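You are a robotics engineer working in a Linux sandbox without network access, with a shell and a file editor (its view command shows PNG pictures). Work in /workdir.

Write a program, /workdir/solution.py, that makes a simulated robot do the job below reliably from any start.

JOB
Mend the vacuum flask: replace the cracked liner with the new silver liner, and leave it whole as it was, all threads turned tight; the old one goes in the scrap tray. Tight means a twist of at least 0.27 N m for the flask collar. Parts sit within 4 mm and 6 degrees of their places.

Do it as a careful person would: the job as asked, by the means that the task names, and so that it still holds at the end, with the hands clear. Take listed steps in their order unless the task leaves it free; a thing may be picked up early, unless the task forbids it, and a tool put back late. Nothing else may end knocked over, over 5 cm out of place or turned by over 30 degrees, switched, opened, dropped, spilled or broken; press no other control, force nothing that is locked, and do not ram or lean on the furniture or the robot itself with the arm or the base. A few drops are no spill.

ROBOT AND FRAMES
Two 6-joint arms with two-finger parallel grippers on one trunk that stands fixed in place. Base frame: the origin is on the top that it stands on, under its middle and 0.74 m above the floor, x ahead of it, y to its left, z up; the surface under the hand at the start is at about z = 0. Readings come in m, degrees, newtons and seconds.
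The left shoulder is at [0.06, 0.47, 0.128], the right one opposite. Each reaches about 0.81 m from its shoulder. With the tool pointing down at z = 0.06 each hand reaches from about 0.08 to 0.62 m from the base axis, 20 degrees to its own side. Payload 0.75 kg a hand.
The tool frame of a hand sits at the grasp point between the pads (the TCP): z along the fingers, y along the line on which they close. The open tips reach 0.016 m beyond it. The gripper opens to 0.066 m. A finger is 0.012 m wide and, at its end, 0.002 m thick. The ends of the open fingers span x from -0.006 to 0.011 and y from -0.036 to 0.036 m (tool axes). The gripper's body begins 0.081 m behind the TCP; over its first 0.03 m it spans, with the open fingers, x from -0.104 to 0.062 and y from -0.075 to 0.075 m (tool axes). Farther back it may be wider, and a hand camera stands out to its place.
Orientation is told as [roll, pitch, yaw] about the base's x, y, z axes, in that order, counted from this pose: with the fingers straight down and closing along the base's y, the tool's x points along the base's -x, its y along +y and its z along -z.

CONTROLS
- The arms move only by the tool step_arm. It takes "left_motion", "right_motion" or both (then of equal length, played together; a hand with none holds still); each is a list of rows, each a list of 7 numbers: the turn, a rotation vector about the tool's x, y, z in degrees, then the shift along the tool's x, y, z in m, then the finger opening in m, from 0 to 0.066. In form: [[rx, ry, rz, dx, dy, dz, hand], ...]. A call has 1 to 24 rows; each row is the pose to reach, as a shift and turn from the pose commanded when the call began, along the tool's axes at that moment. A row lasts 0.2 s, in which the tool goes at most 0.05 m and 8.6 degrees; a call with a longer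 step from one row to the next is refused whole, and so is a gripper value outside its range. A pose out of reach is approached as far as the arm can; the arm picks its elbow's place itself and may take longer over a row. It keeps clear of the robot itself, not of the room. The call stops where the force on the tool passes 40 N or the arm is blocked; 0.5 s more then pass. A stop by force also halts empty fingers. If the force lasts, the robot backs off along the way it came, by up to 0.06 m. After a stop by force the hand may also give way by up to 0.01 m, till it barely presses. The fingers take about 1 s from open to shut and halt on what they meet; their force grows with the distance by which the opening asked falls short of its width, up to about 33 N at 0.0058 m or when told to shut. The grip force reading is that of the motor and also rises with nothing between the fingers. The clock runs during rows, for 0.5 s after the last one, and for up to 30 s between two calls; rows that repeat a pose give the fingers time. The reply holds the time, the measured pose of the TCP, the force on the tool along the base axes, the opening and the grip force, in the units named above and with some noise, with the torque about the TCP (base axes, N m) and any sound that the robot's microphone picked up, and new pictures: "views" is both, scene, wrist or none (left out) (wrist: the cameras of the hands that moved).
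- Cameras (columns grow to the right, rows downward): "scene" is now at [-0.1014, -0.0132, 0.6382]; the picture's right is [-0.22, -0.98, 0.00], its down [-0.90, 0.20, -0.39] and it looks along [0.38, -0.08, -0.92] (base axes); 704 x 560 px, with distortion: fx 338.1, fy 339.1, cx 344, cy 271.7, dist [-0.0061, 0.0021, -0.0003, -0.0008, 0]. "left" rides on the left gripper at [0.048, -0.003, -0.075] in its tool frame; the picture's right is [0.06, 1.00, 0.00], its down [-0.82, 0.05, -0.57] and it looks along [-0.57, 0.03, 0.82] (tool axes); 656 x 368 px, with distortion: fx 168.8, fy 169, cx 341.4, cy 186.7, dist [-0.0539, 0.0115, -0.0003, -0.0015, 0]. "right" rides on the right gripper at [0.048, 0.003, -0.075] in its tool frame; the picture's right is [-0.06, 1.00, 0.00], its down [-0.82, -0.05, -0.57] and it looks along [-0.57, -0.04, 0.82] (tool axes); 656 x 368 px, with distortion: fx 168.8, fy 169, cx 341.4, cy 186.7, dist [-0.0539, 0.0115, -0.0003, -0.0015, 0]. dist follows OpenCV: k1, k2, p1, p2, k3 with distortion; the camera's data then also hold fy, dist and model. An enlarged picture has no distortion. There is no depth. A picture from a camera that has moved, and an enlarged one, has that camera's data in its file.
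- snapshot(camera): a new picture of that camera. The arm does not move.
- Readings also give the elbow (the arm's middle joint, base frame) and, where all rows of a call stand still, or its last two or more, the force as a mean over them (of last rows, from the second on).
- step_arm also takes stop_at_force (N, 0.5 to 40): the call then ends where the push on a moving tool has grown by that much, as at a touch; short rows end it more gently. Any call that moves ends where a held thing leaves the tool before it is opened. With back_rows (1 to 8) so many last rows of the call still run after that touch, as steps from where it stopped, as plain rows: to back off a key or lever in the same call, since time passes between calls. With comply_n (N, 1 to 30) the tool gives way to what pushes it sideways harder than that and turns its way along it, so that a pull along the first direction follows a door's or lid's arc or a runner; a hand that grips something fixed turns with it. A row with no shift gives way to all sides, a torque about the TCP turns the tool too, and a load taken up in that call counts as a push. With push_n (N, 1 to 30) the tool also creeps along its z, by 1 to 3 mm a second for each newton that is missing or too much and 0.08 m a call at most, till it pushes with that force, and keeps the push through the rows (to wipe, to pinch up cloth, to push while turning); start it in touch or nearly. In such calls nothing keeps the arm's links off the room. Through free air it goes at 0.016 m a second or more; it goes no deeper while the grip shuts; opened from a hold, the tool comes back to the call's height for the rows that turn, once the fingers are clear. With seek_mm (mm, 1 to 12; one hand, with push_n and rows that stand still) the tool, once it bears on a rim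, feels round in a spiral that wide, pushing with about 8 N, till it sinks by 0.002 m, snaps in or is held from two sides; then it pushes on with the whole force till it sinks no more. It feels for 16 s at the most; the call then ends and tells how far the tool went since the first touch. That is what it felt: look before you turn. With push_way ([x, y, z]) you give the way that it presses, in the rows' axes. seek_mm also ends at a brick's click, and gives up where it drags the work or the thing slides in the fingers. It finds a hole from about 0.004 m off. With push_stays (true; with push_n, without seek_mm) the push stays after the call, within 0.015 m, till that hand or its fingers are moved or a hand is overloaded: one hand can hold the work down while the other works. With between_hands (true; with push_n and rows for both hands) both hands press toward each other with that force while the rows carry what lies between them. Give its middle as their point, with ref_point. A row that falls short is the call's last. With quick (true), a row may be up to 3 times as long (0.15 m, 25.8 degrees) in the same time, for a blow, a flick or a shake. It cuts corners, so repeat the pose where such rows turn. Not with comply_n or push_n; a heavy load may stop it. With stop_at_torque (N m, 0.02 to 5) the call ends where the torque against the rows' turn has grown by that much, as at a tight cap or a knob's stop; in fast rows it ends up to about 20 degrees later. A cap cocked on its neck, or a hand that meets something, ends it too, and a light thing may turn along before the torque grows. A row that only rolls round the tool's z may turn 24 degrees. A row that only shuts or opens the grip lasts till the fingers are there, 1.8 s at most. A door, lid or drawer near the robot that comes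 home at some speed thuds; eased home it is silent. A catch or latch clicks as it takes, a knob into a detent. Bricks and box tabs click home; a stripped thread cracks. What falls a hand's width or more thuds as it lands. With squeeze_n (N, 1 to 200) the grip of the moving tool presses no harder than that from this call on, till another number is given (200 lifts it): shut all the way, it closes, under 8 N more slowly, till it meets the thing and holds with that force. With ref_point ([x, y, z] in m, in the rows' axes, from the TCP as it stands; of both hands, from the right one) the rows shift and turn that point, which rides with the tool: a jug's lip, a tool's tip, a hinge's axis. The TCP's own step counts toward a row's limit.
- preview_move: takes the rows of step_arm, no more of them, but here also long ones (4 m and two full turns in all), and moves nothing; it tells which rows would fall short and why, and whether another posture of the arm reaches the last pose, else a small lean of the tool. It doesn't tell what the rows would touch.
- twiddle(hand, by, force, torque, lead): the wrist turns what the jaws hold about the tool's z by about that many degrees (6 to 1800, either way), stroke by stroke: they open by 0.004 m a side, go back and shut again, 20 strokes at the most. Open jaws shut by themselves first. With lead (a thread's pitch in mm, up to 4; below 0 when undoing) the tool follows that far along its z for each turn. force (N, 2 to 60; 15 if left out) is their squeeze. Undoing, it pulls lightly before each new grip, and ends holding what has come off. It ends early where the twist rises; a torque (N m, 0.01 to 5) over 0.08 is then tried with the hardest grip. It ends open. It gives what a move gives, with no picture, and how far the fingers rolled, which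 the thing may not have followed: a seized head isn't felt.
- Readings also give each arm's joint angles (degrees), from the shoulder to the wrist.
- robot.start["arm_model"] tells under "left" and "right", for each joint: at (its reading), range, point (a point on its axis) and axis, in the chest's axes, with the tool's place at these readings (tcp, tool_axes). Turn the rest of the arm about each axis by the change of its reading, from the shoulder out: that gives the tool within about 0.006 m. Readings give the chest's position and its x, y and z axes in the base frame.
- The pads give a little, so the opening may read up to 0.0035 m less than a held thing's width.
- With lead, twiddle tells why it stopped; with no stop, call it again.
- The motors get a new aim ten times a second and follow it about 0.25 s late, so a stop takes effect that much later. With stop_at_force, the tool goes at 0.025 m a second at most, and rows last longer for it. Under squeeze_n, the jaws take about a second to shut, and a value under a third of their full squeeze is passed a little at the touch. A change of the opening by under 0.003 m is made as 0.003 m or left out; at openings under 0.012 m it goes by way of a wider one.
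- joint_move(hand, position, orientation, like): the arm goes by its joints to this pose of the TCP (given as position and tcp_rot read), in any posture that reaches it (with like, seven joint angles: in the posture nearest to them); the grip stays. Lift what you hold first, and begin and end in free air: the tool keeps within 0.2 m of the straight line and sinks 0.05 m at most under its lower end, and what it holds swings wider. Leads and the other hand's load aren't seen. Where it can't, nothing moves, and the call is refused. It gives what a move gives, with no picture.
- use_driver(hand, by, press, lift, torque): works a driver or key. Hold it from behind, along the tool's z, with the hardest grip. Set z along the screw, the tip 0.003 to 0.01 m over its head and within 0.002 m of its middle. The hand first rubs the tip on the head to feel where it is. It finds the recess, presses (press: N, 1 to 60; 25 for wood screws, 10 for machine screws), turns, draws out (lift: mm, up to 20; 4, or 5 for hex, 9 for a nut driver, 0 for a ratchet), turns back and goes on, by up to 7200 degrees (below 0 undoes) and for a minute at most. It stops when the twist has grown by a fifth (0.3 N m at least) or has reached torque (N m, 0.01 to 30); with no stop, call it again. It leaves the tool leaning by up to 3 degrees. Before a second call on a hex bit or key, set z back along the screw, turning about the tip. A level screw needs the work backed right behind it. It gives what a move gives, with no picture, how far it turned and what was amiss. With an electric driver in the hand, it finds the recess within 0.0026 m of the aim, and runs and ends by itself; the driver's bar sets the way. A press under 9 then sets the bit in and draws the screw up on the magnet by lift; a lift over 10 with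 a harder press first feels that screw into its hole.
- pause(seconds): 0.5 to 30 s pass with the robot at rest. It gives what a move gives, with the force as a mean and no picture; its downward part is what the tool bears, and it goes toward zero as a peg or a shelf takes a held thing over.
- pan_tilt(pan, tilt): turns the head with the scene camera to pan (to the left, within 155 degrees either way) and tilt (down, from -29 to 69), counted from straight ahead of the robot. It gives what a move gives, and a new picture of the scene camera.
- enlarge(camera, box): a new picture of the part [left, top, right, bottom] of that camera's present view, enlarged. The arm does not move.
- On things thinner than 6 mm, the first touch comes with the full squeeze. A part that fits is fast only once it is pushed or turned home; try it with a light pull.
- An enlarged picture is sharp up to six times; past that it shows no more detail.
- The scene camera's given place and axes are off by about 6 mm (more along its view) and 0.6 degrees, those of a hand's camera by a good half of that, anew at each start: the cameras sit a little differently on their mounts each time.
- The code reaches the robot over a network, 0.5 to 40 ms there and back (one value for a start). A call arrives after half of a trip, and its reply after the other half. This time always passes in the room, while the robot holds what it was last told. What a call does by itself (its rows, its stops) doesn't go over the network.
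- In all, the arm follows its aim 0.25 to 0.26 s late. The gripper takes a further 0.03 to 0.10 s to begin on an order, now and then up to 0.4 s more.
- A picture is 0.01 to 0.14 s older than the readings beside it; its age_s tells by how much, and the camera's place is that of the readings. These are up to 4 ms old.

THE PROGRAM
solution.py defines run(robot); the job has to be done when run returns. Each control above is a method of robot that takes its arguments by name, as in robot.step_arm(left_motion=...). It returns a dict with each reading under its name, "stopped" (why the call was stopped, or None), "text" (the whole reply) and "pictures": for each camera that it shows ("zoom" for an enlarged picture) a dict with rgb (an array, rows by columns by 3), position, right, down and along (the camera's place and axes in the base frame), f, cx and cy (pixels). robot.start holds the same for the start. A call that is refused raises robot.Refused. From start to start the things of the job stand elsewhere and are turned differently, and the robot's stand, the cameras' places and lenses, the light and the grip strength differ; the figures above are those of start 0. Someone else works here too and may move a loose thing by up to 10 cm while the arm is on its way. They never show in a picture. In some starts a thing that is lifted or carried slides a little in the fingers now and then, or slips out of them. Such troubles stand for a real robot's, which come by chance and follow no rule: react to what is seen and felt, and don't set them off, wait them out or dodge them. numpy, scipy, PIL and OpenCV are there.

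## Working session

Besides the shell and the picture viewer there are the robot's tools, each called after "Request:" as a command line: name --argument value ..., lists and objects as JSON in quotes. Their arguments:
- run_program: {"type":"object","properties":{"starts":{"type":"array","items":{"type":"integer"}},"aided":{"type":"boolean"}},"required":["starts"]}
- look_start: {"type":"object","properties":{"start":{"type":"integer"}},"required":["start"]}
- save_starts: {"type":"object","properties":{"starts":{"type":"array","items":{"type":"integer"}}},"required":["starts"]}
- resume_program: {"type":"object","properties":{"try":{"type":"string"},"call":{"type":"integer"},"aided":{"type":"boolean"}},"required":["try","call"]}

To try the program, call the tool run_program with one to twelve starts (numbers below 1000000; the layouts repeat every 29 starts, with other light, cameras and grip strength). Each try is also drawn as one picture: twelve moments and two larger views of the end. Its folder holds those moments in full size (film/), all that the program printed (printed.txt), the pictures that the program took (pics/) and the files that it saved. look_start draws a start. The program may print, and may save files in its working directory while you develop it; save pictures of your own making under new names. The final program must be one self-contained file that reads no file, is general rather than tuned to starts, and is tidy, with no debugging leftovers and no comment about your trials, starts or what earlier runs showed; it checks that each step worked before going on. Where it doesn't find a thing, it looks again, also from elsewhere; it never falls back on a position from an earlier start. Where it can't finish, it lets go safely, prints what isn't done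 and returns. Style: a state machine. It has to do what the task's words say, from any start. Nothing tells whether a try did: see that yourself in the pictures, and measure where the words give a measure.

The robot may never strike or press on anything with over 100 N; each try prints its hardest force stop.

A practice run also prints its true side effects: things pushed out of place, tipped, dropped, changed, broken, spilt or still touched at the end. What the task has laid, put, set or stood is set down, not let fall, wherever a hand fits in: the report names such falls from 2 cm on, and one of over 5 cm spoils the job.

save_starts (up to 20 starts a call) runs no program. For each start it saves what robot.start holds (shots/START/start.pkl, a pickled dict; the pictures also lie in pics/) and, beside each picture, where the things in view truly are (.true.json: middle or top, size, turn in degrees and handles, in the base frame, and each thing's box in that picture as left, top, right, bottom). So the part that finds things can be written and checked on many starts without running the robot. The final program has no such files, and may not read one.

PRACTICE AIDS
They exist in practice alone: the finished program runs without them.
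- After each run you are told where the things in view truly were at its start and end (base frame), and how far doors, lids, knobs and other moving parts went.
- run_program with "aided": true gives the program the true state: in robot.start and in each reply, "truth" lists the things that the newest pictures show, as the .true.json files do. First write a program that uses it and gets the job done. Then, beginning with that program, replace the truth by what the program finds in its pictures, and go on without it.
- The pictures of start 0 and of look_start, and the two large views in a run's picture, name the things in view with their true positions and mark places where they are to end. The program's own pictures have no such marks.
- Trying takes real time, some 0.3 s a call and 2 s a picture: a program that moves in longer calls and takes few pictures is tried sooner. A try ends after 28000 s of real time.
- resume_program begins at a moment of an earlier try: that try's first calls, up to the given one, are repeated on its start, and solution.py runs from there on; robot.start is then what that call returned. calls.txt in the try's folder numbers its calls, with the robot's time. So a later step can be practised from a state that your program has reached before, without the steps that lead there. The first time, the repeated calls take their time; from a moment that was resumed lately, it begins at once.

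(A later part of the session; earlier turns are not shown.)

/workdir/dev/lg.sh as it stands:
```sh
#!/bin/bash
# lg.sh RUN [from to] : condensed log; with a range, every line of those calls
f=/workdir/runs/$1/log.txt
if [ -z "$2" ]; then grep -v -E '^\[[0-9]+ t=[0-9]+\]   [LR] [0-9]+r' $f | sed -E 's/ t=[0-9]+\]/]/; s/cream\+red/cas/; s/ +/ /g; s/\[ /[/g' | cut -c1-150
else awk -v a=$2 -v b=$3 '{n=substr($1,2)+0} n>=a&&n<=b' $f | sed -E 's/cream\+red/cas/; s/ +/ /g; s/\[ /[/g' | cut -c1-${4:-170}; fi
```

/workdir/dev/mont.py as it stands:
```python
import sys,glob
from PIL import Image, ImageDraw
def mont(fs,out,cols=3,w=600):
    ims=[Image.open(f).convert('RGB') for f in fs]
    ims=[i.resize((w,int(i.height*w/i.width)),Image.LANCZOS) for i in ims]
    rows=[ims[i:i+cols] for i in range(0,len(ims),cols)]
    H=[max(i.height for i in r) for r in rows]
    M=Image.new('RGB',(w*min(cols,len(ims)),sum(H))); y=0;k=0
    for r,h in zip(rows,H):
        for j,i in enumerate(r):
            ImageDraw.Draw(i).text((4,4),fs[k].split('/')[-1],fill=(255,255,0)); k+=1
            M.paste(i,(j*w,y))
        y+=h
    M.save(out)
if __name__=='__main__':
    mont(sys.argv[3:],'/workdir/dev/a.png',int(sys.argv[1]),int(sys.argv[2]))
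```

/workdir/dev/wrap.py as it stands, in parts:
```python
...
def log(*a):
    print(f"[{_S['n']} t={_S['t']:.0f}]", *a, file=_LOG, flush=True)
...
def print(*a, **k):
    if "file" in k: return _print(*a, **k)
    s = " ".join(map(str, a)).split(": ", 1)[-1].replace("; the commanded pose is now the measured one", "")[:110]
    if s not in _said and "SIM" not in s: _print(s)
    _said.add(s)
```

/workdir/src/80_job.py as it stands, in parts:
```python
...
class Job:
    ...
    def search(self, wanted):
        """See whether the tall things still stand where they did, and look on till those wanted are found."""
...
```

Request:
run_program --starts '[77,87,88,89,90,91,92,93,94,95,96,97]' --aided true

```text
start 77: the program ran to its end; ended at 1177 s after 774 calls; force stops 0; side effects: none; picture: runs/058_start77/film.png
truly, at the start (base frame, m): flask casing middle [0.17, -0.032, 0.068], turned -84.0 degrees; new silver liner middle [0.038, -0.212, 0.088], turned -56.0 degrees; flask collar middle [0.168, -0.007, 0.157], turned -84.0 degrees; flask cup middle [0.168, -0.007, 0.194], turned -84.0 degrees; scrap top [0.044, 0.192, 0.004], turned -116.0 degrees; leaflet middle [0.41, -0.172, 0.133], turned -105.0 degrees; liner holder middle [0.152, -0.3, 0.02], turned -90.0 degrees; scrap tray middle [0.044, 0.192, 0.02], turned -116.0 degrees
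truly, at the end (base frame, m): flask casing middle [0.167, -0.088, 0.068], turned 51.0 degrees; flask collar middle [0.152, -0.107, 0.157], turned -42.0 degrees; flask cup middle [0.152, -0.107, 0.194], turned 59.0 degrees; cracked liner middle [0.051, 0.189, 0.092], turned 46.0 degrees; liner holder middle [0.152, -0.3, 0.02], turned -90.0 degrees; leaflet middle [0.41, -0.172, 0.133], turned -105.0 degrees
The flask is mended, and the cracked liner is in the scrap tray.

start 87: the program ran to its end; ended at 1228 s after 779 calls; force stops 0; side effects: none; picture: runs/058_start87/film.png
truly, at the start (base frame, m): flask casing middle [0.126, -0.126, 0.068], turned -105.0 degrees; new silver liner middle [0.0, -0.33, 0.088], turned 3.0 degrees; flask collar middle [0.133, -0.102, 0.157], turned -105.0 degrees; flask cup middle [0.133, -0.102, 0.194], turned -105.0 degrees; scrap top [0.128, 0.231, 0.004], turned -60.0 degrees; leaflet middle [0.348, -0.162, 0.133], turned -99.0 degrees; liner holder middle [0.102, -0.3, 0.02], turned -90.0 degrees
truly, at the end (base frame, m): flask casing middle [0.13, -0.089, 0.068], turned 52.0 degrees; flask collar middle [0.114, -0.109, 0.157], turned -116.0 degrees; flask cup middle [0.114, -0.109, 0.194], turned 26.0 degrees; cracked liner middle [0.116, 0.228, 0.092], turned 60.0 degrees; leaflet middle [0.348, -0.162, 0.133], turned -99.0 degrees; liner holder middle [0.102, -0.3, 0.02], turned -90.0 degrees; scrap tray middle [0.128, 0.231, 0.02], turned -60.0 degrees
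The flask is mended, and the cracked liner is in the scrap tray.

start 88: the program ran to its end; ended at 1207 s after 786 calls; force stops 0; side effects: none; picture: runs/058_start88/film.png
truly, at the start (base frame, m): flask casing middle [0.212, -0.095, 0.068], turned -6.0 degrees; new silver liner middle [0.192, -0.197, 0.088], turned 172.0 degrees; flask collar middle [0.187, -0.092, 0.157], turned -6.0 degrees; flask cup middle [0.187, -0.092, 0.194], turned -6.0 degrees; scrap top [0.098, 0.218, 0.004], turned -84.0 degrees; leaflet middle [0.463, -0.01, 0.133], turned -76.0 degrees; liner holder middle [0.202, -0.3, 0.02], turned -90.0 degrees; scrap tray middle [0.098, 0.218, 0.02], turned -84.0 degrees
truly, at the end (base frame, m): flask casing middle [0.134, -0.106, 0.068], turned 57.0 degrees; new silver liner middle [0.12, -0.126, 0.1], turned 158.0 degrees; flask collar middle [0.12, -0.127, 0.157], turned -164.0 degrees; flask cup middle [0.12, -0.127, 0.194], turned 68.0 degrees; cracked liner middle [0.127, 0.22, 0.092], turned 70.0 degrees; scrap top [0.098, 0.218, 0.004], turned -84.0 degrees; liner holder middle [0.202, -0.3, 0.02], turned -90.0 degrees; scrap tray middle [0.098, 0.218, 0.02], turned -84.0 degrees
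The flask is mended, and the cracked liner is in the scrap tray.

start 89: the program ran to its end; ended at 339 s after 218 calls; force stops 0; side effects: none; picture: runs/058_start89/film.png
truly, at the start (base frame, m): flask casing middle [0.253, 0.017, 0.068], turned -43.0 degrees; new silver liner middle [0.065, -0.222, 0.032], turned 178.0 degrees; flask collar middle [0.234, 0.034, 0.157], turned -43.0 degrees; flask cup middle [0.234, 0.034, 0.194], turned -43.0 degrees; scrap top [0.056, 0.189, 0.004], turned -82.0 degrees; leaflet middle [0.47, 0.081, 0.133], turned -96.0 degrees; scrap tray middle [0.056, 0.189, 0.02], turned -82.0 degrees; liner holder middle [0.202, -0.25, 0.02], turned -90.0 degrees
truly, at the end (base frame, m): flask casing middle [0.253, 0.017, 0.068], turned -43.0 degrees; new silver liner middle [0.331, -0.216, 0.088], turned 115.0 degrees; flask collar middle [0.234, 0.034, 0.157], turned -43.0 degrees; flask cup middle [0.234, 0.034, 0.194], turned -43.0 degrees; scrap top [0.056, 0.189, 0.004], turned -82.0 degrees; liner holder middle [0.202, -0.25, 0.02], turned -90.0 degrees
the new liner does not keep still.
the new liner has left the fingers.
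the right arm cannot get at the cup.
the new liner is not in the flask; the cracked liner is not in the scrap tray.

start 90: the program ran to its end; ended at 1241 s after 789 calls; force stops 0; side effects: none; picture: runs/058_start90/film.png
truly, at the start (base frame, m): flask casing middle [0.093, -0.133, 0.068], turned -143.0 degrees; new silver liner middle [0.14, 0.019, 0.088], turned -12.0 degrees; flask collar middle [0.113, -0.118, 0.157], turned -143.0 degrees; flask cup middle [0.113, -0.118, 0.194], turned -143.0 degrees; scrap top [0.199, 0.226, 0.004], turned -62.0 degrees; liner holder middle [0.152, -0.3, 0.02], turned -90.0 degrees; scrap tray middle [0.199, 0.226, 0.02], turned -62.0 degrees; leaflet middle [0.451, -0.048, 0.133], turned -88.0 degrees
truly, at the end (base frame, m): flask casing middle [0.108, -0.112, 0.068], turned 49.0 degrees; new silver liner middle [0.091, -0.131, 0.1], turned -16.0 degrees; flask collar middle [0.092, -0.131, 0.157], turned -136.0 degrees; flask cup middle [0.092, -0.131, 0.194], turned 68.0 degrees; cracked liner middle [0.218, 0.239, 0.092], turned 86.0 degrees; scrap top [0.199, 0.226, 0.004], turned -62.0 degrees; liner holder middle [0.152, -0.3, 0.02], turned -90.0 degrees; scrap tray middle [0.199, 0.226, 0.02], turned -62.0 degrees
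The flask is mended, and the cracked liner is in the scrap tray.

start 91: the program ran to its end; ended at 1351 s after 850 calls; force stops 0; side effects: none; picture: runs/058_start91/film.png
truly, at the start (base frame, m): flask casing middle [0.229, -0.088, 0.068], turned -58.0 degrees; new silver liner middle [0.328, -0.229, 0.088], turned -3.0 degrees; flask collar middle [0.215, -0.067, 0.157], turned -58.0 degrees; flask cup middle [0.215, -0.067, 0.194], turned -58.0 degrees; scrap top [0.187, 0.226, 0.004], turned -58.0 degrees; leaflet middle [0.498, -0.021, 0.133], turned -85.0 degrees; liner holder middle [0.202, -0.3, 0.02], turned -90.0 degrees; scrap tray middle [0.187, 0.226, 0.02], turned -58.0 degrees
truly, at the end (base frame, m): flask casing middle [0.166, -0.11, 0.068], turned 58.0 degrees; new silver liner middle [0.154, -0.133, 0.1], turned 34.0 degrees; flask collar middle [0.153, -0.132, 0.157], turned 72.0 degrees; flask cup middle [0.153, -0.132, 0.194], turned 70.0 degrees; cracked liner middle [0.185, 0.206, 0.092], turned 75.0 degrees; scrap top [0.187, 0.226, 0.004], turned -58.0 degrees; liner holder middle [0.202, -0.3, 0.02], turned -90.0 degrees; scrap tray middle [0.187, 0.226, 0.02], turned -58.0 degrees
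the right arm was stopped in row 9 (right hand): the held thing left the tool.
the cup is not where it should be.
The flask is mended, and the cracked liner is in the scrap tray.

start 92: the program ran to its end; ended at 1256 s after 811 calls; force stops 0; side effects: none; picture: runs/058_start92/film.png
truly, at the start (base frame, m): flask casing middle [0.233, -0.012, 0.068], turned -133.0 degrees; new silver liner middle [0.09, -0.196, 0.088], turned 85.0 degrees; flask collar middle [0.25, 0.006, 0.157], turned -133.0 degrees; flask cup middle [0.25, 0.006, 0.194], turned -133.0 degrees; scrap top [0.086, 0.206, 0.004], turned -100.0 degrees; leaflet middle [0.466, 0.017, 0.133], turned -85.0 degrees; liner holder middle [0.202, -0.25, 0.02], turned -90.0 degrees; scrap tray middle [0.086, 0.206, 0.02], turned -100.0 degrees
truly, at the end (base frame, m): flask casing middle [0.167, -0.06, 0.068], turned 56.0 degrees; flask collar middle [0.153, -0.081, 0.157], turned -83.0 degrees; flask cup middle [0.153, -0.081, 0.194], turned 57.0 degrees; cracked liner middle [0.069, 0.212, 0.092], turned 47.0 degrees; liner holder middle [0.202, -0.25, 0.02], turned -90.0 degrees; scrap tray middle [0.086, 0.206, 0.02], turned -100.0 degrees
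The flask is mended, and the cracked liner is in the scrap tray.

start 93: the program ran to its end; ended at 1243 s after 793 calls; force stops 0; side effects: none; picture: runs/058_start93/film.png
truly, at the start (base frame, m): flask casing middle [0.211, -0.104, 0.068], turned -108.0 degrees; new silver liner middle [0.199, -0.387, 0.088], turned 11.0 degrees; flask collar middle [0.219, -0.08, 0.157], turned -108.0 degrees; flask cup middle [0.219, -0.08, 0.194], turned -108.0 degrees; scrap top [0.151, 0.214, 0.004], turned -61.0 degrees; leaflet middle [0.419, -0.177, 0.133], turned -85.0 degrees; liner holder middle [0.152, -0.3, 0.02], turned -90.0 degrees
truly, at the end (base frame, m): flask casing middle [0.167, -0.105, 0.068], turned 52.0 degrees; flask collar middle [0.151, -0.125, 0.157], turned -101.0 degrees; flask cup middle [0.151, -0.125, 0.194], turned 42.0 degrees; cracked liner middle [0.142, 0.203, 0.092], turned 60.0 degrees; liner holder middle [0.152, -0.3, 0.02], turned -90.0 degrees; leaflet middle [0.419, -0.177, 0.133], turned -85.0 degrees; scrap tray middle [0.151, 0.215, 0.02], turned -61.0 degrees
The flask is mended, and the cracked liner is in the scrap tray.

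start 94: the program ran to its end; ended at 1159 s after 760 calls; force stops 0; side effects: none; picture: runs/058_start94/film.png
truly, at the start (base frame, m): flask casing middle [0.142, -0.03, 0.068], turned -110.0 degrees; new silver liner middle [0.059, -0.165, 0.088], turned -15.0 degrees; flask collar middle [0.151, -0.006, 0.157], turned -110.0 degrees; flask cup middle [0.151, -0.006, 0.194], turned -110.0 degrees; scrap top [0.173, 0.236, 0.004], turned -73.0 degrees; leaflet middle [0.435, 0.022, 0.133], turned -91.0 degrees; scrap tray middle [0.173, 0.236, 0.02], turned -73.0 degrees; liner holder middle [0.152, -0.3, 0.02], turned -90.0 degrees
truly, at the end (base frame, m): flask casing middle [0.204, -0.093, 0.068], turned 54.0 degrees; flask collar middle [0.189, -0.114, 0.157], turned -108.0 degrees; flask cup middle [0.189, -0.114, 0.194], turned 80.0 degrees; cracked liner middle [0.194, 0.237, 0.092], turned 84.0 degrees; scrap top [0.173, 0.236, 0.004], turned -73.0 degrees; liner holder middle [0.152, -0.3, 0.02], turned -90.0 degrees; scrap tray middle [0.173, 0.236, 0.02], turned -73.0 degrees
The flask is mended, and the cracked liner is in the scrap tray.

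start 95: the program ran to its end; ended at 1172 s after 763 calls; force stops 0; side effects: none; picture: runs/058_start95/film.png
truly, at the start (base frame, m): flask casing middle [0.221, -0.061, 0.068], turned -58.0 degrees; new silver liner middle [0.335, -0.252, 0.088], turned 162.0 degrees; flask collar middle [0.208, -0.04, 0.157], turned -58.0 degrees; flask cup middle [0.208, -0.04, 0.194], turned -58.0 degrees; scrap top [0.08, 0.207, 0.004], turned -96.0 degrees; leaflet middle [0.442, 0.06, 0.133], turned -93.0 degrees; liner holder middle [0.202, -0.25, 0.02], turned -90.0 degrees; scrap tray middle [0.08, 0.207, 0.02], turned -96.0 degrees
truly, at the end (base frame, m): flask casing middle [0.1, -0.113, 0.068], turned 48.0 degrees; new silver liner middle [0.083, -0.132, 0.1], turned -158.0 degrees; flask collar middle [0.084, -0.132, 0.157], turned -116.0 degrees; flask cup middle [0.084, -0.132, 0.194], turned 46.0 degrees; cracked liner middle [0.065, 0.206, 0.092], turned 54.0 degrees; liner holder middle [0.202, -0.25, 0.02], turned -90.0 degrees; scrap tray middle [0.081, 0.207, 0.02], turned -96.0 degrees
The flask is mended, and the cracked liner is in the scrap tray.

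start 96: the program ran to its end; ended at 1166 s after 764 calls; force stops 0; side effects: none; picture: runs/058_start96/film.png
truly, at the start (base frame, m): flask casing middle [0.196, -0.123, 0.068], turned -92.0 degrees; new silver liner middle [0.027, -0.218, 0.088], turned 73.0 degrees; flask collar middle [0.197, -0.098, 0.157], turned -92.0 degrees; flask cup middle [0.197, -0.098, 0.194], turned -92.0 degrees; scrap top [0.033, 0.193, 0.004], turned -92.0 degrees; leaflet middle [0.402, -0.03, 0.133], turned -79.0 degrees; liner holder middle [0.152, -0.3, 0.02], turned -90.0 degrees
truly, at the end (base frame, m): flask casing middle [0.168, -0.088, 0.068], turned 51.0 degrees; flask collar middle [0.152, -0.107, 0.157], turned -145.0 degrees; flask cup middle [0.152, -0.107, 0.194], turned 60.0 degrees; cracked liner middle [0.048, 0.192, 0.092], turned 48.0 degrees; liner holder middle [0.152, -0.3, 0.02], turned -90.0 degrees
The flask is mended, and the cracked liner is in the scrap tray.

start 97: the program ran to its end; ended at 1620 s after 1053 calls; force stops 0; side effects: none; picture: runs/058_start97/film.png
truly, at the start (base frame, m): flask casing middle [0.186, -0.062, 0.068], turned -133.0 degrees; new silver liner middle [-0.032, -0.1, 0.088], turned 104.0 degrees; flask collar middle [0.204, -0.044, 0.157], turned -133.0 degrees; flask cup middle [0.204, -0.044, 0.194], turned -133.0 degrees; scrap top [0.265, 0.279, 0.004], turned -111.0 degrees; leaflet middle [0.431, -0.145, 0.133], turned -84.0 degrees; scrap tray middle [0.265, 0.279, 0.02], turned -111.0 degrees; liner holder middle [0.152, -0.25, 0.02], turned -90.0 degrees
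truly, at the end (base frame, m): flask casing middle [0.133, -0.05, 0.068], turned 54.0 degrees; flask collar middle [0.118, -0.071, 0.157], turned -94.0 degrees; flask cup middle [0.118, -0.071, 0.194], turned 70.0 degrees; cracked liner middle [0.275, 0.286, 0.092], turned 107.0 degrees; scrap top [0.265, 0.279, 0.004], turned -111.0 degrees; scrap tray middle [0.265, 0.279, 0.02], turned -111.0 degrees; liner holder middle [0.152, -0.25, 0.02], turned -90.0 degrees; leaflet middle [0.431, -0.145, 0.133], turned -84.0 degrees
the right arm was stopped in row 9 (right hand): the held thing left the tool.
The flask is mended, and the cracked liner is in the scrap tray.
```

```bash
cd /workdir; cat > dev/sl.sh <<'E'
#!/bin/bash
# sl.sh RUN from to [regex] : states, troubles and fits in a range of calls
/workdir/dev/lg.sh $1 | awk -v a=$2 -v b=$3 '{n=substr($1,2)+0} n>=a&&n<=b' | grep -E "${4:-==|!!|fit#|find_|feel|check_hold|lower}" | sed -E "s/inside=//; s/'//g; s/cracked liner/old/" | cut -c1-125
E
chmod +x dev/sl.sh; dev/sl.sh 058_start89 20 170
```

```text
[22] fit#11 cas+cream+red top=[238.7 38.6 216. ] d=[2. -4.8 -1.9] ax=[1.3 -0.8] sup=0.81 sc=0.65
[24] fit#12 cas+cream+red top=[237.7 44.8 220.9] d=[0. 2.1 3.6] ax=[-0.5 -1. ] sup=0.78 sc=0.66
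[25] == CALIBRATE [old, seal, collar, cork, cup]
[29] fit#13 cas+cream+red top=[232.3 26.3 218.1] d=[-5.1 -17. -1. ] ax=[-0.2 1.6] sup=0.85 sc=0.70
[31] fit#14 cas+cream+red top=[236.8 39.5 221.5] d=[0.8 0.2 2.5] ax=[0.1 2.1] sup=0.80 sc=0.60
[33] fit#15 cas+cream+red top=[238.4 31.6 222.4] d=[1.5 -4.2 3.3] ax=[-0.7 -0. ] sup=0.91 sc=0.68
[35] fit#16 cas+cream+red top=[233.9 35.9 218. ] d=[-3.1 1.5 -1.1] ax=[-0.6 0.2] sup=0.91 sc=0.73
[36] == PLAN [old, seal, collar, cork, cup]
[36] == SURVEY [old, seal, collar, cork, cup]
[38] fit#17 cas+orange+cream+cork+red top=[238.1 35.5 217.3] d=[2.1 0.6 -1.5] ax=[0.4 -0.1] sup=0.75 sc=0.73
[38] > find_flask True [236. 34.9 1.7] 6.021226564012074
[39] fit#18 None top=[70. -133.1 33.4] d=[-0.5 0.5 1.4] ax=[1.5 57.3] sup=0.69 sc=0.70
[39] > find_part new liner True [65.8 -309.5 32. ]
[39] == MAKE_HANDY [old, seal, collar, cork, cup]
[41] fit#19 None top=[69. -128.6 10.7] d=[-1.5 5. -21.3] ax=[2.1 57.1] sup=0.71 sc=0.64
[43] fit#20 None top=[68.4 -128.3 20.3] d=[-0.5 0.3 9.7] ax=[1.9 57.3] sup=0.67 sc=0.58
[46] fit#21 None top=[69.2 -128.6 14.6] d=[0.7 -0.2 -5.7] ax=[2.6 57.2] sup=0.71 sc=0.64
[48] fit#22 None top=[68.2 -127.9 21.1] d=[-1. 0.7 6.5] ax=[1.8 57.3] sup=0.67 sc=0.60
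[49] !! TROUBLE the new liner does not keep still
[49] == RECOVER [old, seal, collar, cork, cup]
[59] == SURVEY [old, seal, collar, cork, cup]
[63] fit#23 cas+orange+cream+cork+red top=[238.1 35.5 217.2] d=[2.1 0.6 -1.5] ax=[0.4 -0.1] sup=0.75 sc=0.73
[63] > find_flask True [236. 34.9 1.7] 6.021226564012074
[64] fit#24 None top=[70.1 -133.2 33. ] d=[1.9 -5.3 11.9] ax=[1.5 57.3] sup=0.69 sc=0.70
[64] > find_part new liner True [62.6 -303.8 21.1]
[64] == MAKE_HANDY [old, seal, collar, cork, cup]
[66] fit#25 None top=[67.7 -126.2 13.8] d=[-0.4 1.6 -7.3] ax=[1.7 57.3] sup=0.78 sc=0.58
[69] fit#26 None top=[69.3 -126.7 18.2] d=[1.6 -0.4 4.3] ax=[2.5 57.2] sup=0.64 sc=0.55
[72] fit#27 None top=[68.7 -126.7 14.8] d=[-0.6 -0. -3.3] ax=[2.3 57.2] sup=0.66 sc=0.59
[81] > feel short 1.3 off [0.2 1.3 0.9]
[84] fit#28 None top=[71.1 -125.7 39.7] d=[2.8 1.4 11.8] ax=[3.1 57.2] sup=0.83 sc=0.61
[84] > check_hold new liner touch@[4.9 -1.9 -2.8] tilt [-54. -0.8]
[86] !! TROUBLE the new liner has left the fingers
[86] == RECOVER [old, seal, collar, cork, cup]
[96] == SURVEY [old, seal, collar, cork, cup]
[100] fit#29 cas+orange+cream+cork+red top=[238.1 35.5 217.2] d=[2.2 0.6 -1.5] ax=[0.4 -0.1] sup=0.75 sc=0.73
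[100] > find_flask True [236. 34.9 1.7] 6.021226564012074
[101] fit#30 None top=[333.9 -215.6 177.4] d=[-0.1 2.4 1.4] ax=[-0.1 -0.1] sup=0.86 sc=0.78
[101] > find_part new liner True [335.2 -216. -0. ]
[101] == INSPECT [old, seal, collar, cork, cup]
[101] !! TROUBLE the right arm cannot get at the cup
[101] == RECOVER [old, seal, collar, cork, cup]
[111] == SURVEY [old, seal, collar, cork, cup]
[115] fit#31 cas+orange+cream+cork+red top=[238.2 35.5 217.2] d=[2.2 0.6 -1.5] ax=[0.4 -0.1] sup=0.74 sc=0.73
[115] > find_flask True [236. 34.9 1.7] 6.021226564012074
[116] fit#32 None top=[333.8 -215.5 177.6] d=[-1.4 0.5 1.6] ax=[-0.1 -0.1] sup=0.85 sc=0.80
[116] > find_part new liner True [335.2 -216. -0. ]
[116] == INSPECT [old, seal, collar, cork, cup]
[116] !! TROUBLE the right arm cannot get at the cup
[116] == RECOVER [old, seal, collar, cork, cup]
[126] == SURVEY [old, seal, collar, cork, cup]
[130] fit#33 cas+orange+cream+cork+red top=[238.1 35.5 217.3] d=[2.1 0.6 -1.4] ax=[0.4 -0.1] sup=0.75 sc=0.73
[130] > find_flask True [236. 34.9 1.7] 6.021226564012074
[131] fit#34 None top=[333.8 -215.6 177.5] d=[-1.3 0.4 1.5] ax=[-0.1 -0.1] sup=0.86 sc=0.79
[131] > find_part new liner True [335.2 -216. -0. ]
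[131] == INSPECT [old, seal, collar, cork, cup]
[131] !! TROUBLE the right arm cannot get at the cup
[131] == RECOVER [old, seal, collar, cork, cup]
[141] == SURVEY [old, seal, collar, cork, cup]
[145] fit#35 cas+orange+cream+cork+red top=[238.1 35.5 217.3] d=[2.1 0.6 -1.4] ax=[0.4 -0.1] sup=0.75 sc=0.73
[145] > find_flask True [236. 34.9 1.7] 6.021226564012074
[146] fit#36 None top=[333.8 -215.5 177.6] d=[-1.4 0.5 1.6] ax=[-0.1 -0.1] sup=0.85 sc=0.80
[146] > find_part new liner True [335.2 -216. -0. ]
[146] == INSPECT [old, seal, collar, cork, cup]
[146] !! TROUBLE the right arm cannot get at the cup
[146] == RECOVER [old, seal, collar, cork, cup]
[156] == SURVEY [old, seal, collar, cork, cup]
[160] fit#37 cas+orange+cream+cork+red top=[238.1 35.5 217.2] d=[2.2 0.6 -1.5] ax=[0.4 -0.1] sup=0.75 sc=0.72
[160] > find_flask True [236. 34.9 1.7] 6.021226564012074
[161] fit#38 None top=[333.8 -215.6 177.5] d=[-1.4 0.4 1.5] ax=[-0.1 -0.1] sup=0.85 sc=0.79
[161] > find_part new liner True [335.2 -216. -0. ]
[161] == INSPECT [old, seal, collar, cork, cup]
[161] !! TROUBLE the right arm cannot get at the cup
[161] == RECOVER [old, seal, collar, cork, cup]
```

```bash
cd /workdir; dev/lg.sh 058_start89 81 89 150 | grep " [LR] " | sed -E 's/q=\[[^]]*\]//'; python3 dev/mont.py 3 480 runs/058_start89/fit019.jpg runs/058_start89/fit020.jpg runs/058_start89/fit028.jpg; sed -n '/^Fit = /,$p' src/20_vision.py
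```

```text
[81 t=151] R 4r p=[69.2 -142.3 21.5]  F=[-0.2, 2.1, 3.3] Mz=0.02 gap=66.0/0 
[82 t=153] R 1r p=[69.5 -142.7 19.8]  F=[-0.3, 5.4, 7.1] Mz=-0.01 gap=31.6/33 {'squeeze_n': 200} 
[83 t=154] R 6r p=[69.2 -142.9 32.9]  F=[-0.2, 0.6, -7.2] Mz=0.0 gap=31.6/33 
[85 t=160] R 20r p=[148.9 -149.4 206.5]  F=[0.3, 0.5, 2.2] Mz=0.12 gap=31.3/34 
[86 t=164] R 19r p=[329.2 -196.8 171.8]  F=[1.0, 0.7, 1.4] Mz=0.23 gap=31.3/33 
[87 t=166] L 4r p=[283.1 414.4 337.9]  F=[2.4, 0.4, 0.7] Mz=0.01 gap=66.0/0 
[88 t=167] L 4r p=[283.1 414.3 337.9]  F=[2.3, 1.5, 0.4] Mz=-0.05 gap=66.0/0 
[89 t=168] L 1r p=[283. 414.3 337.9]  F=[2.0, 0.6, 0.8] Mz=-0.02 gap=66.0/0 {'squeeze_n': 200} 
Fit = namedtuple("Fit", "pose support score")
SEEN, GLIMPSED = 0.5, 0.33
BLURS = (14.0, 10.0, 7.0, 5.0, 3.5, 2.4, 1.6)


def outline_in(view, shape, pose, blockers=(), spacing=0.002, whole=False):
    """A shape's outline in a view, less what other shapes hide and, unless whole, what is out of sight."""
    frame = swing(UP, pose.axis)
    points, tangents, outward, weights, colours = shape.outline((view.origin - pose.foot) @ frame, spacing)
    points, tangents, outward = points @ frame.T + pose.foot, tangents @ frame.T, outward @ frame.T
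    pixels = view.project(points)
    along = unit(view.project(points + tangents * 1e-4) - pixels)
    normals = along[:, ::-1] * [1, -1]
    normals *= np.where(np.sum(normals * (view.project(points + outward * 1e-4) - pixels), -1) < 0, -1, 1)[:, None]
    keep = (whole | view.shows(pixels, 4)) & (view.depth(points) > 0.02)
    for other, place in blockers:
        frame = swing(UP, place.axis)
        keep &= ~other.hides((points - outward * 0.001 - place.foot) @ frame, (view.origin - place.foot) @ frame)
    return Outline(points[keep], pixels[keep], normals[keep], weights[keep], colours[keep])


def edge_strength(view, inner, outer, colours):
    """How much a step from the inner to the outer colour looks like a part's edge."""
    step = np.log(inner + 10.0) - np.log(outer + 10.0)
    grey = step.mean(-1)
    contrast = np.sqrt(grey ** 2 + 2.0 * np.sum((step - grey[..., None]) ** 2, -1))
    strength = contrast / (contrast + 0.2)
    for colour in set(colours):
        rows = colours == colour
        strength[rows] *= view.likeness(inner[rows], colour)
    return strength


def agreement(view, line, pixels, sigma):
    """How well an outline, moved to these pixels (one set or many), lies on edges of its own colour."""
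    nx, ny = line.normals.T
    along = np.sum(sample(view.edge_map(sigma), pixels) * np.stack([nx * nx - ny * ny, 2 * nx * ny], -1), -1)
    along = np.clip(along, -0.3, 1.0) * view.shows(pixels)
    for colour in set(line.colours) - {None}:
        rows = line.colours == colour
        along[..., rows] *= sample(view.colour_map(colour), pixels[..., rows, :] - line.normals[rows] * (sigma + 2))
    return along @ line.weights / line.weights.sum()


def outline_slopes(view, line, pivot, frame):
    """Pixels that each outline point moves outward per metre along the frame's axes and per radian about its x, y."""
    moves = [np.broadcast_to(d, line.points.shape) for d in frame.T]
    moves += [np.cross(d, line.points - pivot) for d in frame.T[:2]]
    return np.stack([np.sum((view.project(line.points + m * 1e-4) - line.pixels) * line.normals, -1) / 1e-4
                     for m in moves], -1)


def moved(pose, pivot, frame, change):
    rotation = turn(np.degrees(frame[:, :2] @ change[3:]))
    return Pose(pivot + rotation @ (pose.foot - pivot) + frame @ change[:3], rotation @ pose.axis)


def peaks_of(scores, count):
    """Flat indices of the highest local maxima of an array."""
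    tops = np.flatnonzero(scores == ndimage.maximum_filter(scores, 3, mode="nearest"))
    return tops[np.argsort(-scores.flat[tops])[:count]]


def likely_poses(view, shape, guess, reach, rise, blockers):
    """The best matches among shifts of the guess, and the blur in pixels at which they were judged."""
    line = outline_in(view, shape, guess, blockers, spacing=shape.radius / 7)
    if len(line.points) < 8:
        return [], 0
    middle = line.points.mean(0)
    depth = view.depth(middle)
    sigma = min(BLURS, key=lambda blur: abs(np.log(blur * depth / view.f[0] / max(reach / 20, 0.0008))))
    step = 1.3 * sigma * depth / view.f[0]
    sideways, deep = (np.arange(-np.round(span / size), np.round(span / size) + 1) * size
                      for span, size in ((reach, step), (rise, 0.7 * step * depth / shape.radius)))
    shifts = np.stack(np.meshgrid(sideways, sideways, deep), -1)
    shifts = shifts @ swing(UP, unit(view.origin - middle)).T
    scores = np.array([agreement(view, line, view.project(line.points + row[..., None, :]), sigma) for row in shifts])
    return [Pose(guess.foot + shifts.reshape(-1, 3)[i], guess.axis) for i in peaks_of(scores, 10)], sigma


def home_in(view, shape, pose, guess, leeway, sigma, blockers):
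    """Improve a pose by random trials against ever sharper edges; gives it with its score."""
    frame, dice, score = swing(UP, guess.axis), np.random.default_rng(0), 0.0
    for blur in [b for b in BLURS if b <= sigma * 1.5]:
        line = outline_in(view, shape, pose, blockers, spacing=shape.radius / 10)
        if len(line.points) < 12:
            return 0.0, pose
        pivot = line.points.mean(0)
        slopes = outline_slopes(view, line, pivot, frame) / blur
        root = np.linalg.cholesky(np.linalg.inv(slopes.T @ slopes / len(slopes) + np.diag(4 / leeway ** 2)))
        strayed, change = straying(pose, guess, pivot, frame), np.zeros(5)
        for size in (1.0, 0.7, 0.4):
            trials = change + size * np.vstack([np.zeros(5), dice.normal(size=(90, 5))]) @ root.T
            points = (line.points + (trials[:, :3] @ frame.T)[:, None]
                      + np.cross((trials[:, 3:] @ frame.T[:2])[:, None], line.points - pivot))
            scores = (agreement(view, line, view.project(points), blur)
                      - 0.01 * np.sum(((strayed + trials) / leeway) ** 2, -1))
            change, score = trials[np.argmax(scores)], scores.max()
        pose = moved(pose, pivot, frame, change)
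    return score, pose


def straying(pose, guess, pivot, frame):
    height = np.dot(pivot - pose.foot, pose.axis)
    return np.concatenate([(pose.at(height) - guess.at(height)) @ frame, np.cross(guess.axis, pose.axis) @ frame[:, :2]])


def find_edges(view, line, span, blur):
    """For each outline point, the offset along its normal to the best edge, and its strength."""
    offsets = np.arange(-np.ceil(span) - 1, np.ceil(span) + 1.25, 0.5)
    along = line.normals[:, ::-1] * [1, -1]

    def strip(shift):
        pixels = line.pixels[:, None] + line.normals[:, None] * (offsets + shift)[:, None]
        return sum(view.sample(pixels + along[:, None] * s * blur, blur * 0.7) for s in (-1.5, 0, 1.5)) / 3

    slope = np.linalg.norm(strip(-0.75) - strip(0.75), axis=-1)
    peaks = (slope[:, 1:-1] >= slope[:, :-2]) & (slope[:, 1:-1] > slope[:, 2:])
    strength = edge_strength(view, strip(-2.2 * blur), strip(2.2 * blur), line.colours)[:, 1:-1]
    strength *= peaks * slope[:, 1:-1] / np.maximum(ndimage.maximum_filter1d(slope, int(8 * blur) | 1)[:, 1:-1], 1e-6)
    best = np.argmax(strength * np.exp(-0.5 * (offsets[1:-1] / span) ** 2), 1)
    rows = np.arange(len(best))
    left, mid, right = (slope[rows, best + k] for k in range(3))
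    nudge = np.clip(0.5 * (left - right) / np.minimum(left - 2 * mid + right, -1e-6), -0.5, 0.5)
    return offsets[best + 1] + 0.5 * nudge, strength[rows, best]


def fit_shape(view, shape, guess, reach=0.01, lean=3.0, rise=0.01, blockers=()):
    """Fit a shape's pose to a picture.

    The guess may be off by reach sideways, by about lean degrees in tilt and by about rise
    along its axis.  support tells which share of the outline found an edge.
    """
    leeway = np.array([reach, reach, rise, np.radians(lean), np.radians(lean)])
    starts, sigma = likely_poses(view, shape, guess, np.hypot(reach, rise), 1.5 * rise, blockers)
    frame = swing(UP, guess.axis)

    def best_of(poses, blur):
        return max((home_in(view, shape, start, guess, leeway, blur, blockers) for start in poses),
                   key=lambda found: found[0], default=(0.0, guess))

    score, pose = best_of(starts, sigma)
    tilts = [np.radians(lean) * heading(a)[:2] for a in range(0, 360, 60)] + [np.zeros(2)]
    score, pose = best_of([moved(pose, pose.at(shape.top), frame, np.r_[0, 0, 0, t]) for t in tilts], min(sigma, 3.5))
    for window in (0.0015, 0.001, 0.0007, 0.0007):
        line = outline_in(view, shape, pose, blockers, spacing=min(0.002, shape.radius / 14))
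        if score <= 0 or len(line.points) < 12:
            return Fit(guess, 0.0, 0.0)
        pivot = line.points.mean(0)
        scale = view.f[0] / view.depth(pivot)
        span = max(window * scale, 1.5)
        offsets, strength = find_edges(view, line, span, max(1.0, 0.00022 * scale))
        slopes = outline_slopes(view, line, pivot, frame)
        prior, change = np.diag(1 / leeway ** 2), np.zeros(5)
        for limit in (1.5, 1.0, 0.7, 0.5):
            near = np.maximum(1 - ((offsets - slopes @ change) / max(limit * span, 1.5)) ** 2, 0) ** 2
            weights = line.weights * strength * near / max(0.0006 * scale, 1.0) ** 2
            change = np.linalg.solve(slopes.T @ (slopes * weights[:, None]) + prior,
                                     slopes.T @ (weights * offsets) - prior @ straying(pose, guess, pivot, frame))
        pose = moved(pose, pivot, frame, change)
    return Fit(pose, float(np.sum(line.weights * (strength > 0.25) * (near > 0.2)) / line.weights.sum()), float(score))


def best_fit(fits):
    return max(fits, key=lambda fit: fit.score)
```

View /workdir/dev/a.png

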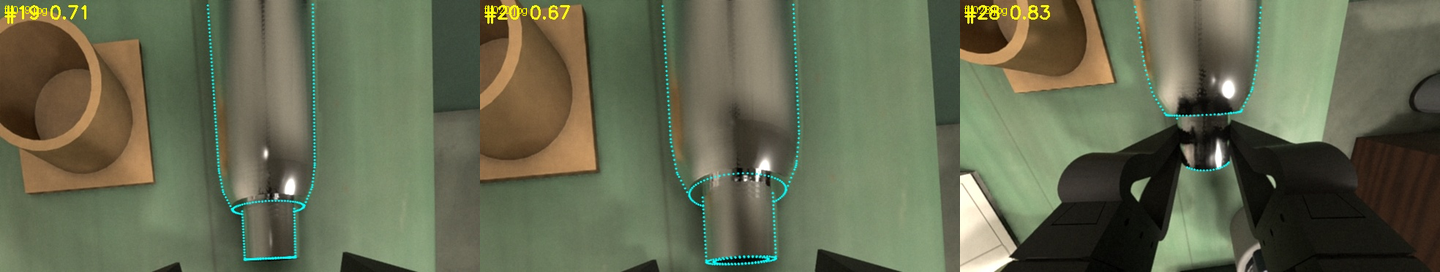

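```bash
cd /workdir; for r in 91 97; do grep -E "!!" runs/058_start$r/log.txt | cut -c1-90; n=$(grep "!!" runs/058_start$r/log.txt | head -1 | sed -E 's/^\[([0-9]+).*/\1/'); dev/lg.sh 058_start$r $((n-1)) $n 120 | grep " [LR] " | sed -E 's/q=\[[^]]*\]//'; dev/sl.sh 058_start$r $((n-3)) $((n+330)) "==|!!|check_hold|lower" | grep -v SURVEY | head -24; done
```

```text
[301 t=501] !! TROUBLE the right arm was stopped in row 9 (right hand): the held thing lef
[753 t=1202] !! TROUBLE the cup is not where it should be
[300 t=498] R 16r p=[344.6 -395. 243.3]  F=[6.7, 2.0, 3.1] Mz=-0.03 gap=29.3/13 
[301 t=501] R 15r p=[357.1 -482.8 147.6]  F=[2.1, -1.0, -0.1] Mz=-0.04 gap=1.7/0 stop
[299] > check_hold seal touch@[3.3 0.2 12.1] tilt [-0.1 -0. ]
[301] !! TROUBLE the right arm was stopped in row 9 (right hand): the held thing left the tool; the commanded pose is now the
[301] == RECOVER [old]
[312] == INSPECT [old, seal]
[320] == SCRAP [old]
[359] > check_hold old touch@[1. -1.2 9.4] tilt [-40.9 -0.9]
[363] > check_hold old touch@[5.4 -0.9 13.1] tilt [-40.7 0.1]
[381] > lower short 0.7 target [183.5 210.8 4. ]
[398] == STEADY []
[415] == PUT_ON []
[433] > check_hold new liner touch@[1.1 0. 7.5] tilt [0.1 0.6]
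[435] > check_hold new liner touch@[1.6 -0.7 7.5] tilt [-0. 0.4]
[460] > lower short 0.5 target [164.7 -138.9 10.8]
[471] == PUT_ON [new liner]
[506] > check_hold seal touch@[3.1 21.2 6.7] tilt [4. -2.2]
[512] > check_hold seal touch@[2.6 21.1 7.4] tilt [2.4 -1.2]
[519] > lower short 0.4 target [167.8 -139.9 180.3]
[520] > check_hold seal touch@[2.6 21.2 7.2] tilt [2.1 -0.8]
[526] == FASTEN [new liner, seal]
[534] == PUT_ON [new liner, seal]
[556] > check_hold collar touch@[1.9 0.5 9.1] tilt [-0.3 0.2]
[560] > check_hold collar touch@[1.8 -0.4 9.8] tilt [-0.5 0.3]
[577] > lower short -0.6 target [166. -137.2 130. ]
[583] == FASTEN [new liner, seal, collar]
[478 t=779] !! TROUBLE the right arm was stopped in row 9 (right hand): the held thing lef
[477 t=777] R 14r p=[263.5 -225.7 243. ]  F=[-3.8, -5.1, -4.4] Mz=0.0 gap=6.2/14 
[478 t=779] R 14r p=[188.8 -109. 241. ]  F=[-0.2, -0.8, -0.8] Mz=0.0 gap=0.0/26 stopped 
[476] > check_hold seal touch@[1.8 21.4 7.7] tilt [-0.2 -0.3]
[478] !! TROUBLE the right arm was stopped in row 9 (right hand): the held thing left the tool; the commanded pose is now the
[478] == RECOVER [new liner]
[492] == INSPECT [new liner, seal]
[527] == SCRAP [new liner]
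[546] > check_hold old touch@[3.7 -0.1 16.9] tilt [0.4 0.5]
[548] > check_hold old touch@[2.6 -0.3 17. ] tilt [0.4 0.4]
[566] > lower short -1.5 target [338.7 511.4 4. ]
[579] == SCRAP [new liner]
[594] > check_hold old touch@[1.9 -0.4 6.9] tilt [0.3 -0. ]
[596] > check_hold old touch@[2.6 -0.2 7.1] tilt [0.2 0.2]
[612] > lower short 1.1 target [278.7 281.1 4. ]
[625] == MAKE_HANDY [new liner]
[644] > check_hold seal touch@[0.4 22.2 9.6] tilt [-14.4 -1. ]
[646] > check_hold seal touch@[0.6 22.1 9.5] tilt [-14.4 -1.1]
[650] > lower short 0.1 target [20. -180. 0.]
[661] == STEADY [new liner]
[681] == PUT_ON [new liner]
[709] > check_hold seal touch@[2.5 21.8 8. ] tilt [-0.1 0. ]
[711] > check_hold seal touch@[2. 21.4 8.1] tilt [-0.2 -0. ]
[717] > lower short -0.7 target [123.6 -81.6 181.1]
[718] > check_hold seal touch@[2.2 21.5 7.3] tilt [1.9 -1.7]
[724] == FASTEN [new liner, seal]
[736] == PUT_ON [new liner, seal]
```

```bash
cd /workdir; cat > dev/slips.py <<'E'
import re,glob,sys
for f in sorted(glob.glob('/workdir/runs/0[5-9]*/log.txt')):
    if f.split('/')[-2][:3]<sys.argv[1]: continue
    L=open(f).read().split('\n'); part=''; sim=-99; prev=None
    for l in L:
        m=re.match(r'\[(\d+)',l)
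        if not m: continue
        n=int(m[1])
        if 'SIMULATED' in l: sim=n
        if 'check_hold' in l: part=re.search(r'check_hold (.*) touch',l)[1]
        g=re.search(r'(\d+)r p=\[\s*(\S+)\s+(\S+)\s+(\S+?)\s*\].*gap=([\d.]+)/(\d+)',l)
        if g:
            if 'left the tool' in l and n-sim>12: print(f.split('/')[-2],n,part,'|',' '.join(prev.groups()[1:]),'->',' '.join(g.groups()[1:]),re.search(r'row \d+',l)[0],'of',g[1])
            prev=g
E
python3 dev/slips.py 050; dev/sl.sh 058_start97 492 580 "==|!!|find_" | head -30
```

```text
050_start2 295 collar | 62. -130.6 165.9 51.8 3 -> 61.8 -130.4 169.5 49.9 4 row 5 of 5
050_start5 534 collar | 180.4 -99. 191.8 48.0 30 -> 179.8 -102.4 196.7 0.0 25 row 13 of 23
050_start7 634 collar | 204.4 -121.5 189.5 47.9 26 -> 202.9 -123.8 192.7 0.0 21 row 15 of 23
050_start8 717 collar | 79.7 -133.4 192.9 48.0 29 -> 71.3 -129.3 195.7 0.0 23 row 22 of 24
050_start9 972 collar | 148.1 -116.8 190.6 47.9 33 -> 136.5 -107. 195.1 0.0 26 row 24 of 24
051_start13 47 flask | 164.6 -2.1 224.1 57.1 33 -> 202.3 114.6 237.7 0.0 24 row 17 of 20
051_start14 324 seal | 145. 133.8 248.7 35.6 33 -> 145. 133.8 262.2 0.0 25 row 4 of 4
051_start19 242 collar | 155.8 -112.9 208.8 47.7 3 -> 156.5 -111.7 214. 28.1 0 row 4 of 4
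052_start29 434 new liner | -5.8 -335.2 180.9 34.8 33 -> -32.4 -269. 253. 0.0 24 row 6 of 13
052_start32 283 collar | 93.2 -136.1 166.1 52.5 4 -> 93.5 -136.3 169.6 50.2 3 row 5 of 5
053_start34 216 collar | 329.3 -333.8 306.9 48.8 33 -> 348.8 -399.6 184.4 0.0 19 row 9 of 15
053_start38 442 seal | 463.6 -463.4 42.1 6.7 11 -> 461.2 -463.3 149.4 0.0 23 row 6 of 17
053_start45 53 new liner | 326.6 -501.3 47.6 35.2 33 -> 340.1 -503.1 163.9 0.0 24 row 6 of 18
054_start48 279 collar | 166.1 -143.4 166.2 52.0 3 -> 166.3 -142.8 172.4 50.5 3 row 5 of 5
054_start48 288 collar | 165.4 -141.6 206.4 47.6 3 -> 166.2 -142.6 216.4 32.4 0 row 5 of 5
054_start48 289 collar | 166.2 -142.6 216.4 32.4 0 -> 165.9 -142.5 216.4 23.4 0 row 1 of 4
054_start60 360 collar | 325.1 -356. 300.2 46.2 33 -> 358.8 -475.3 142.5 0.0 22 row 13 of 17
054_start64 275 cork | 159.9 -110.2 197.2 48.2 32 -> 155.1 -110.8 198. 0.0 24 row 17 of 21
054_start65 231 cork | 210.4 -118.5 195.1 47.9 32 -> 219.3 -122. 202.5 0.0 25 row 17 of 22
054_start65 325 collar | 199.1 -124.8 208.9 49.7 4 -> 198.5 -124.4 211.6 35.6 0 row 4 of 4
057_start60 427 collar | 76.7 -144.5 165.1 52.0 4 -> 76.7 -145.1 169.3 49.5 9 row 5 of 5
057_start60 629 seal | 463.4 -424.1 39.4 6.9 24 -> 435.7 -429.3 144.9 0.0 20 row 6 of 17
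057_start68 397 collar | 114.9 -102. 183.4 49.8 3 -> 115.1 -102.6 191.4 35.0 5 row 5 of 5
058_start91 301 seal | 344.6 -395. 243.3 29.3 13 -> 357.1 -482.8 147.6 1.7 0 row 9 of 15
058_start97 478 seal | 263.5 -225.7 243. 6.2 14 -> 188.8 -109. 241. 0.0 26 row 9 of 14
[492] > find_part cup True [-60.2 -238.7 -0.7]
[492] == INSPECT [new liner, seal]
[499] == SURVEY [new liner]
[505] > find_part old False [279.1 279.6 5.1]
[506] > find_part seal False None
[511] > find_part seal False None
[513] > find_part seal False None
[516] > find_part seal False None
[518] > find_part seal False None
[520] > find_part seal False None
[523] > find_part seal False None
[526] > find_part seal True [198.7 -133.9 0. ]
[527] == SCRAP [new liner]
[575] == SURVEY [new liner]
[578] > find_flask True [124.6 -78.1 -3.3] 64.0
[579] > find_part old True [339. 511.8 2.5]
[579] == SCRAP [new liner]
```

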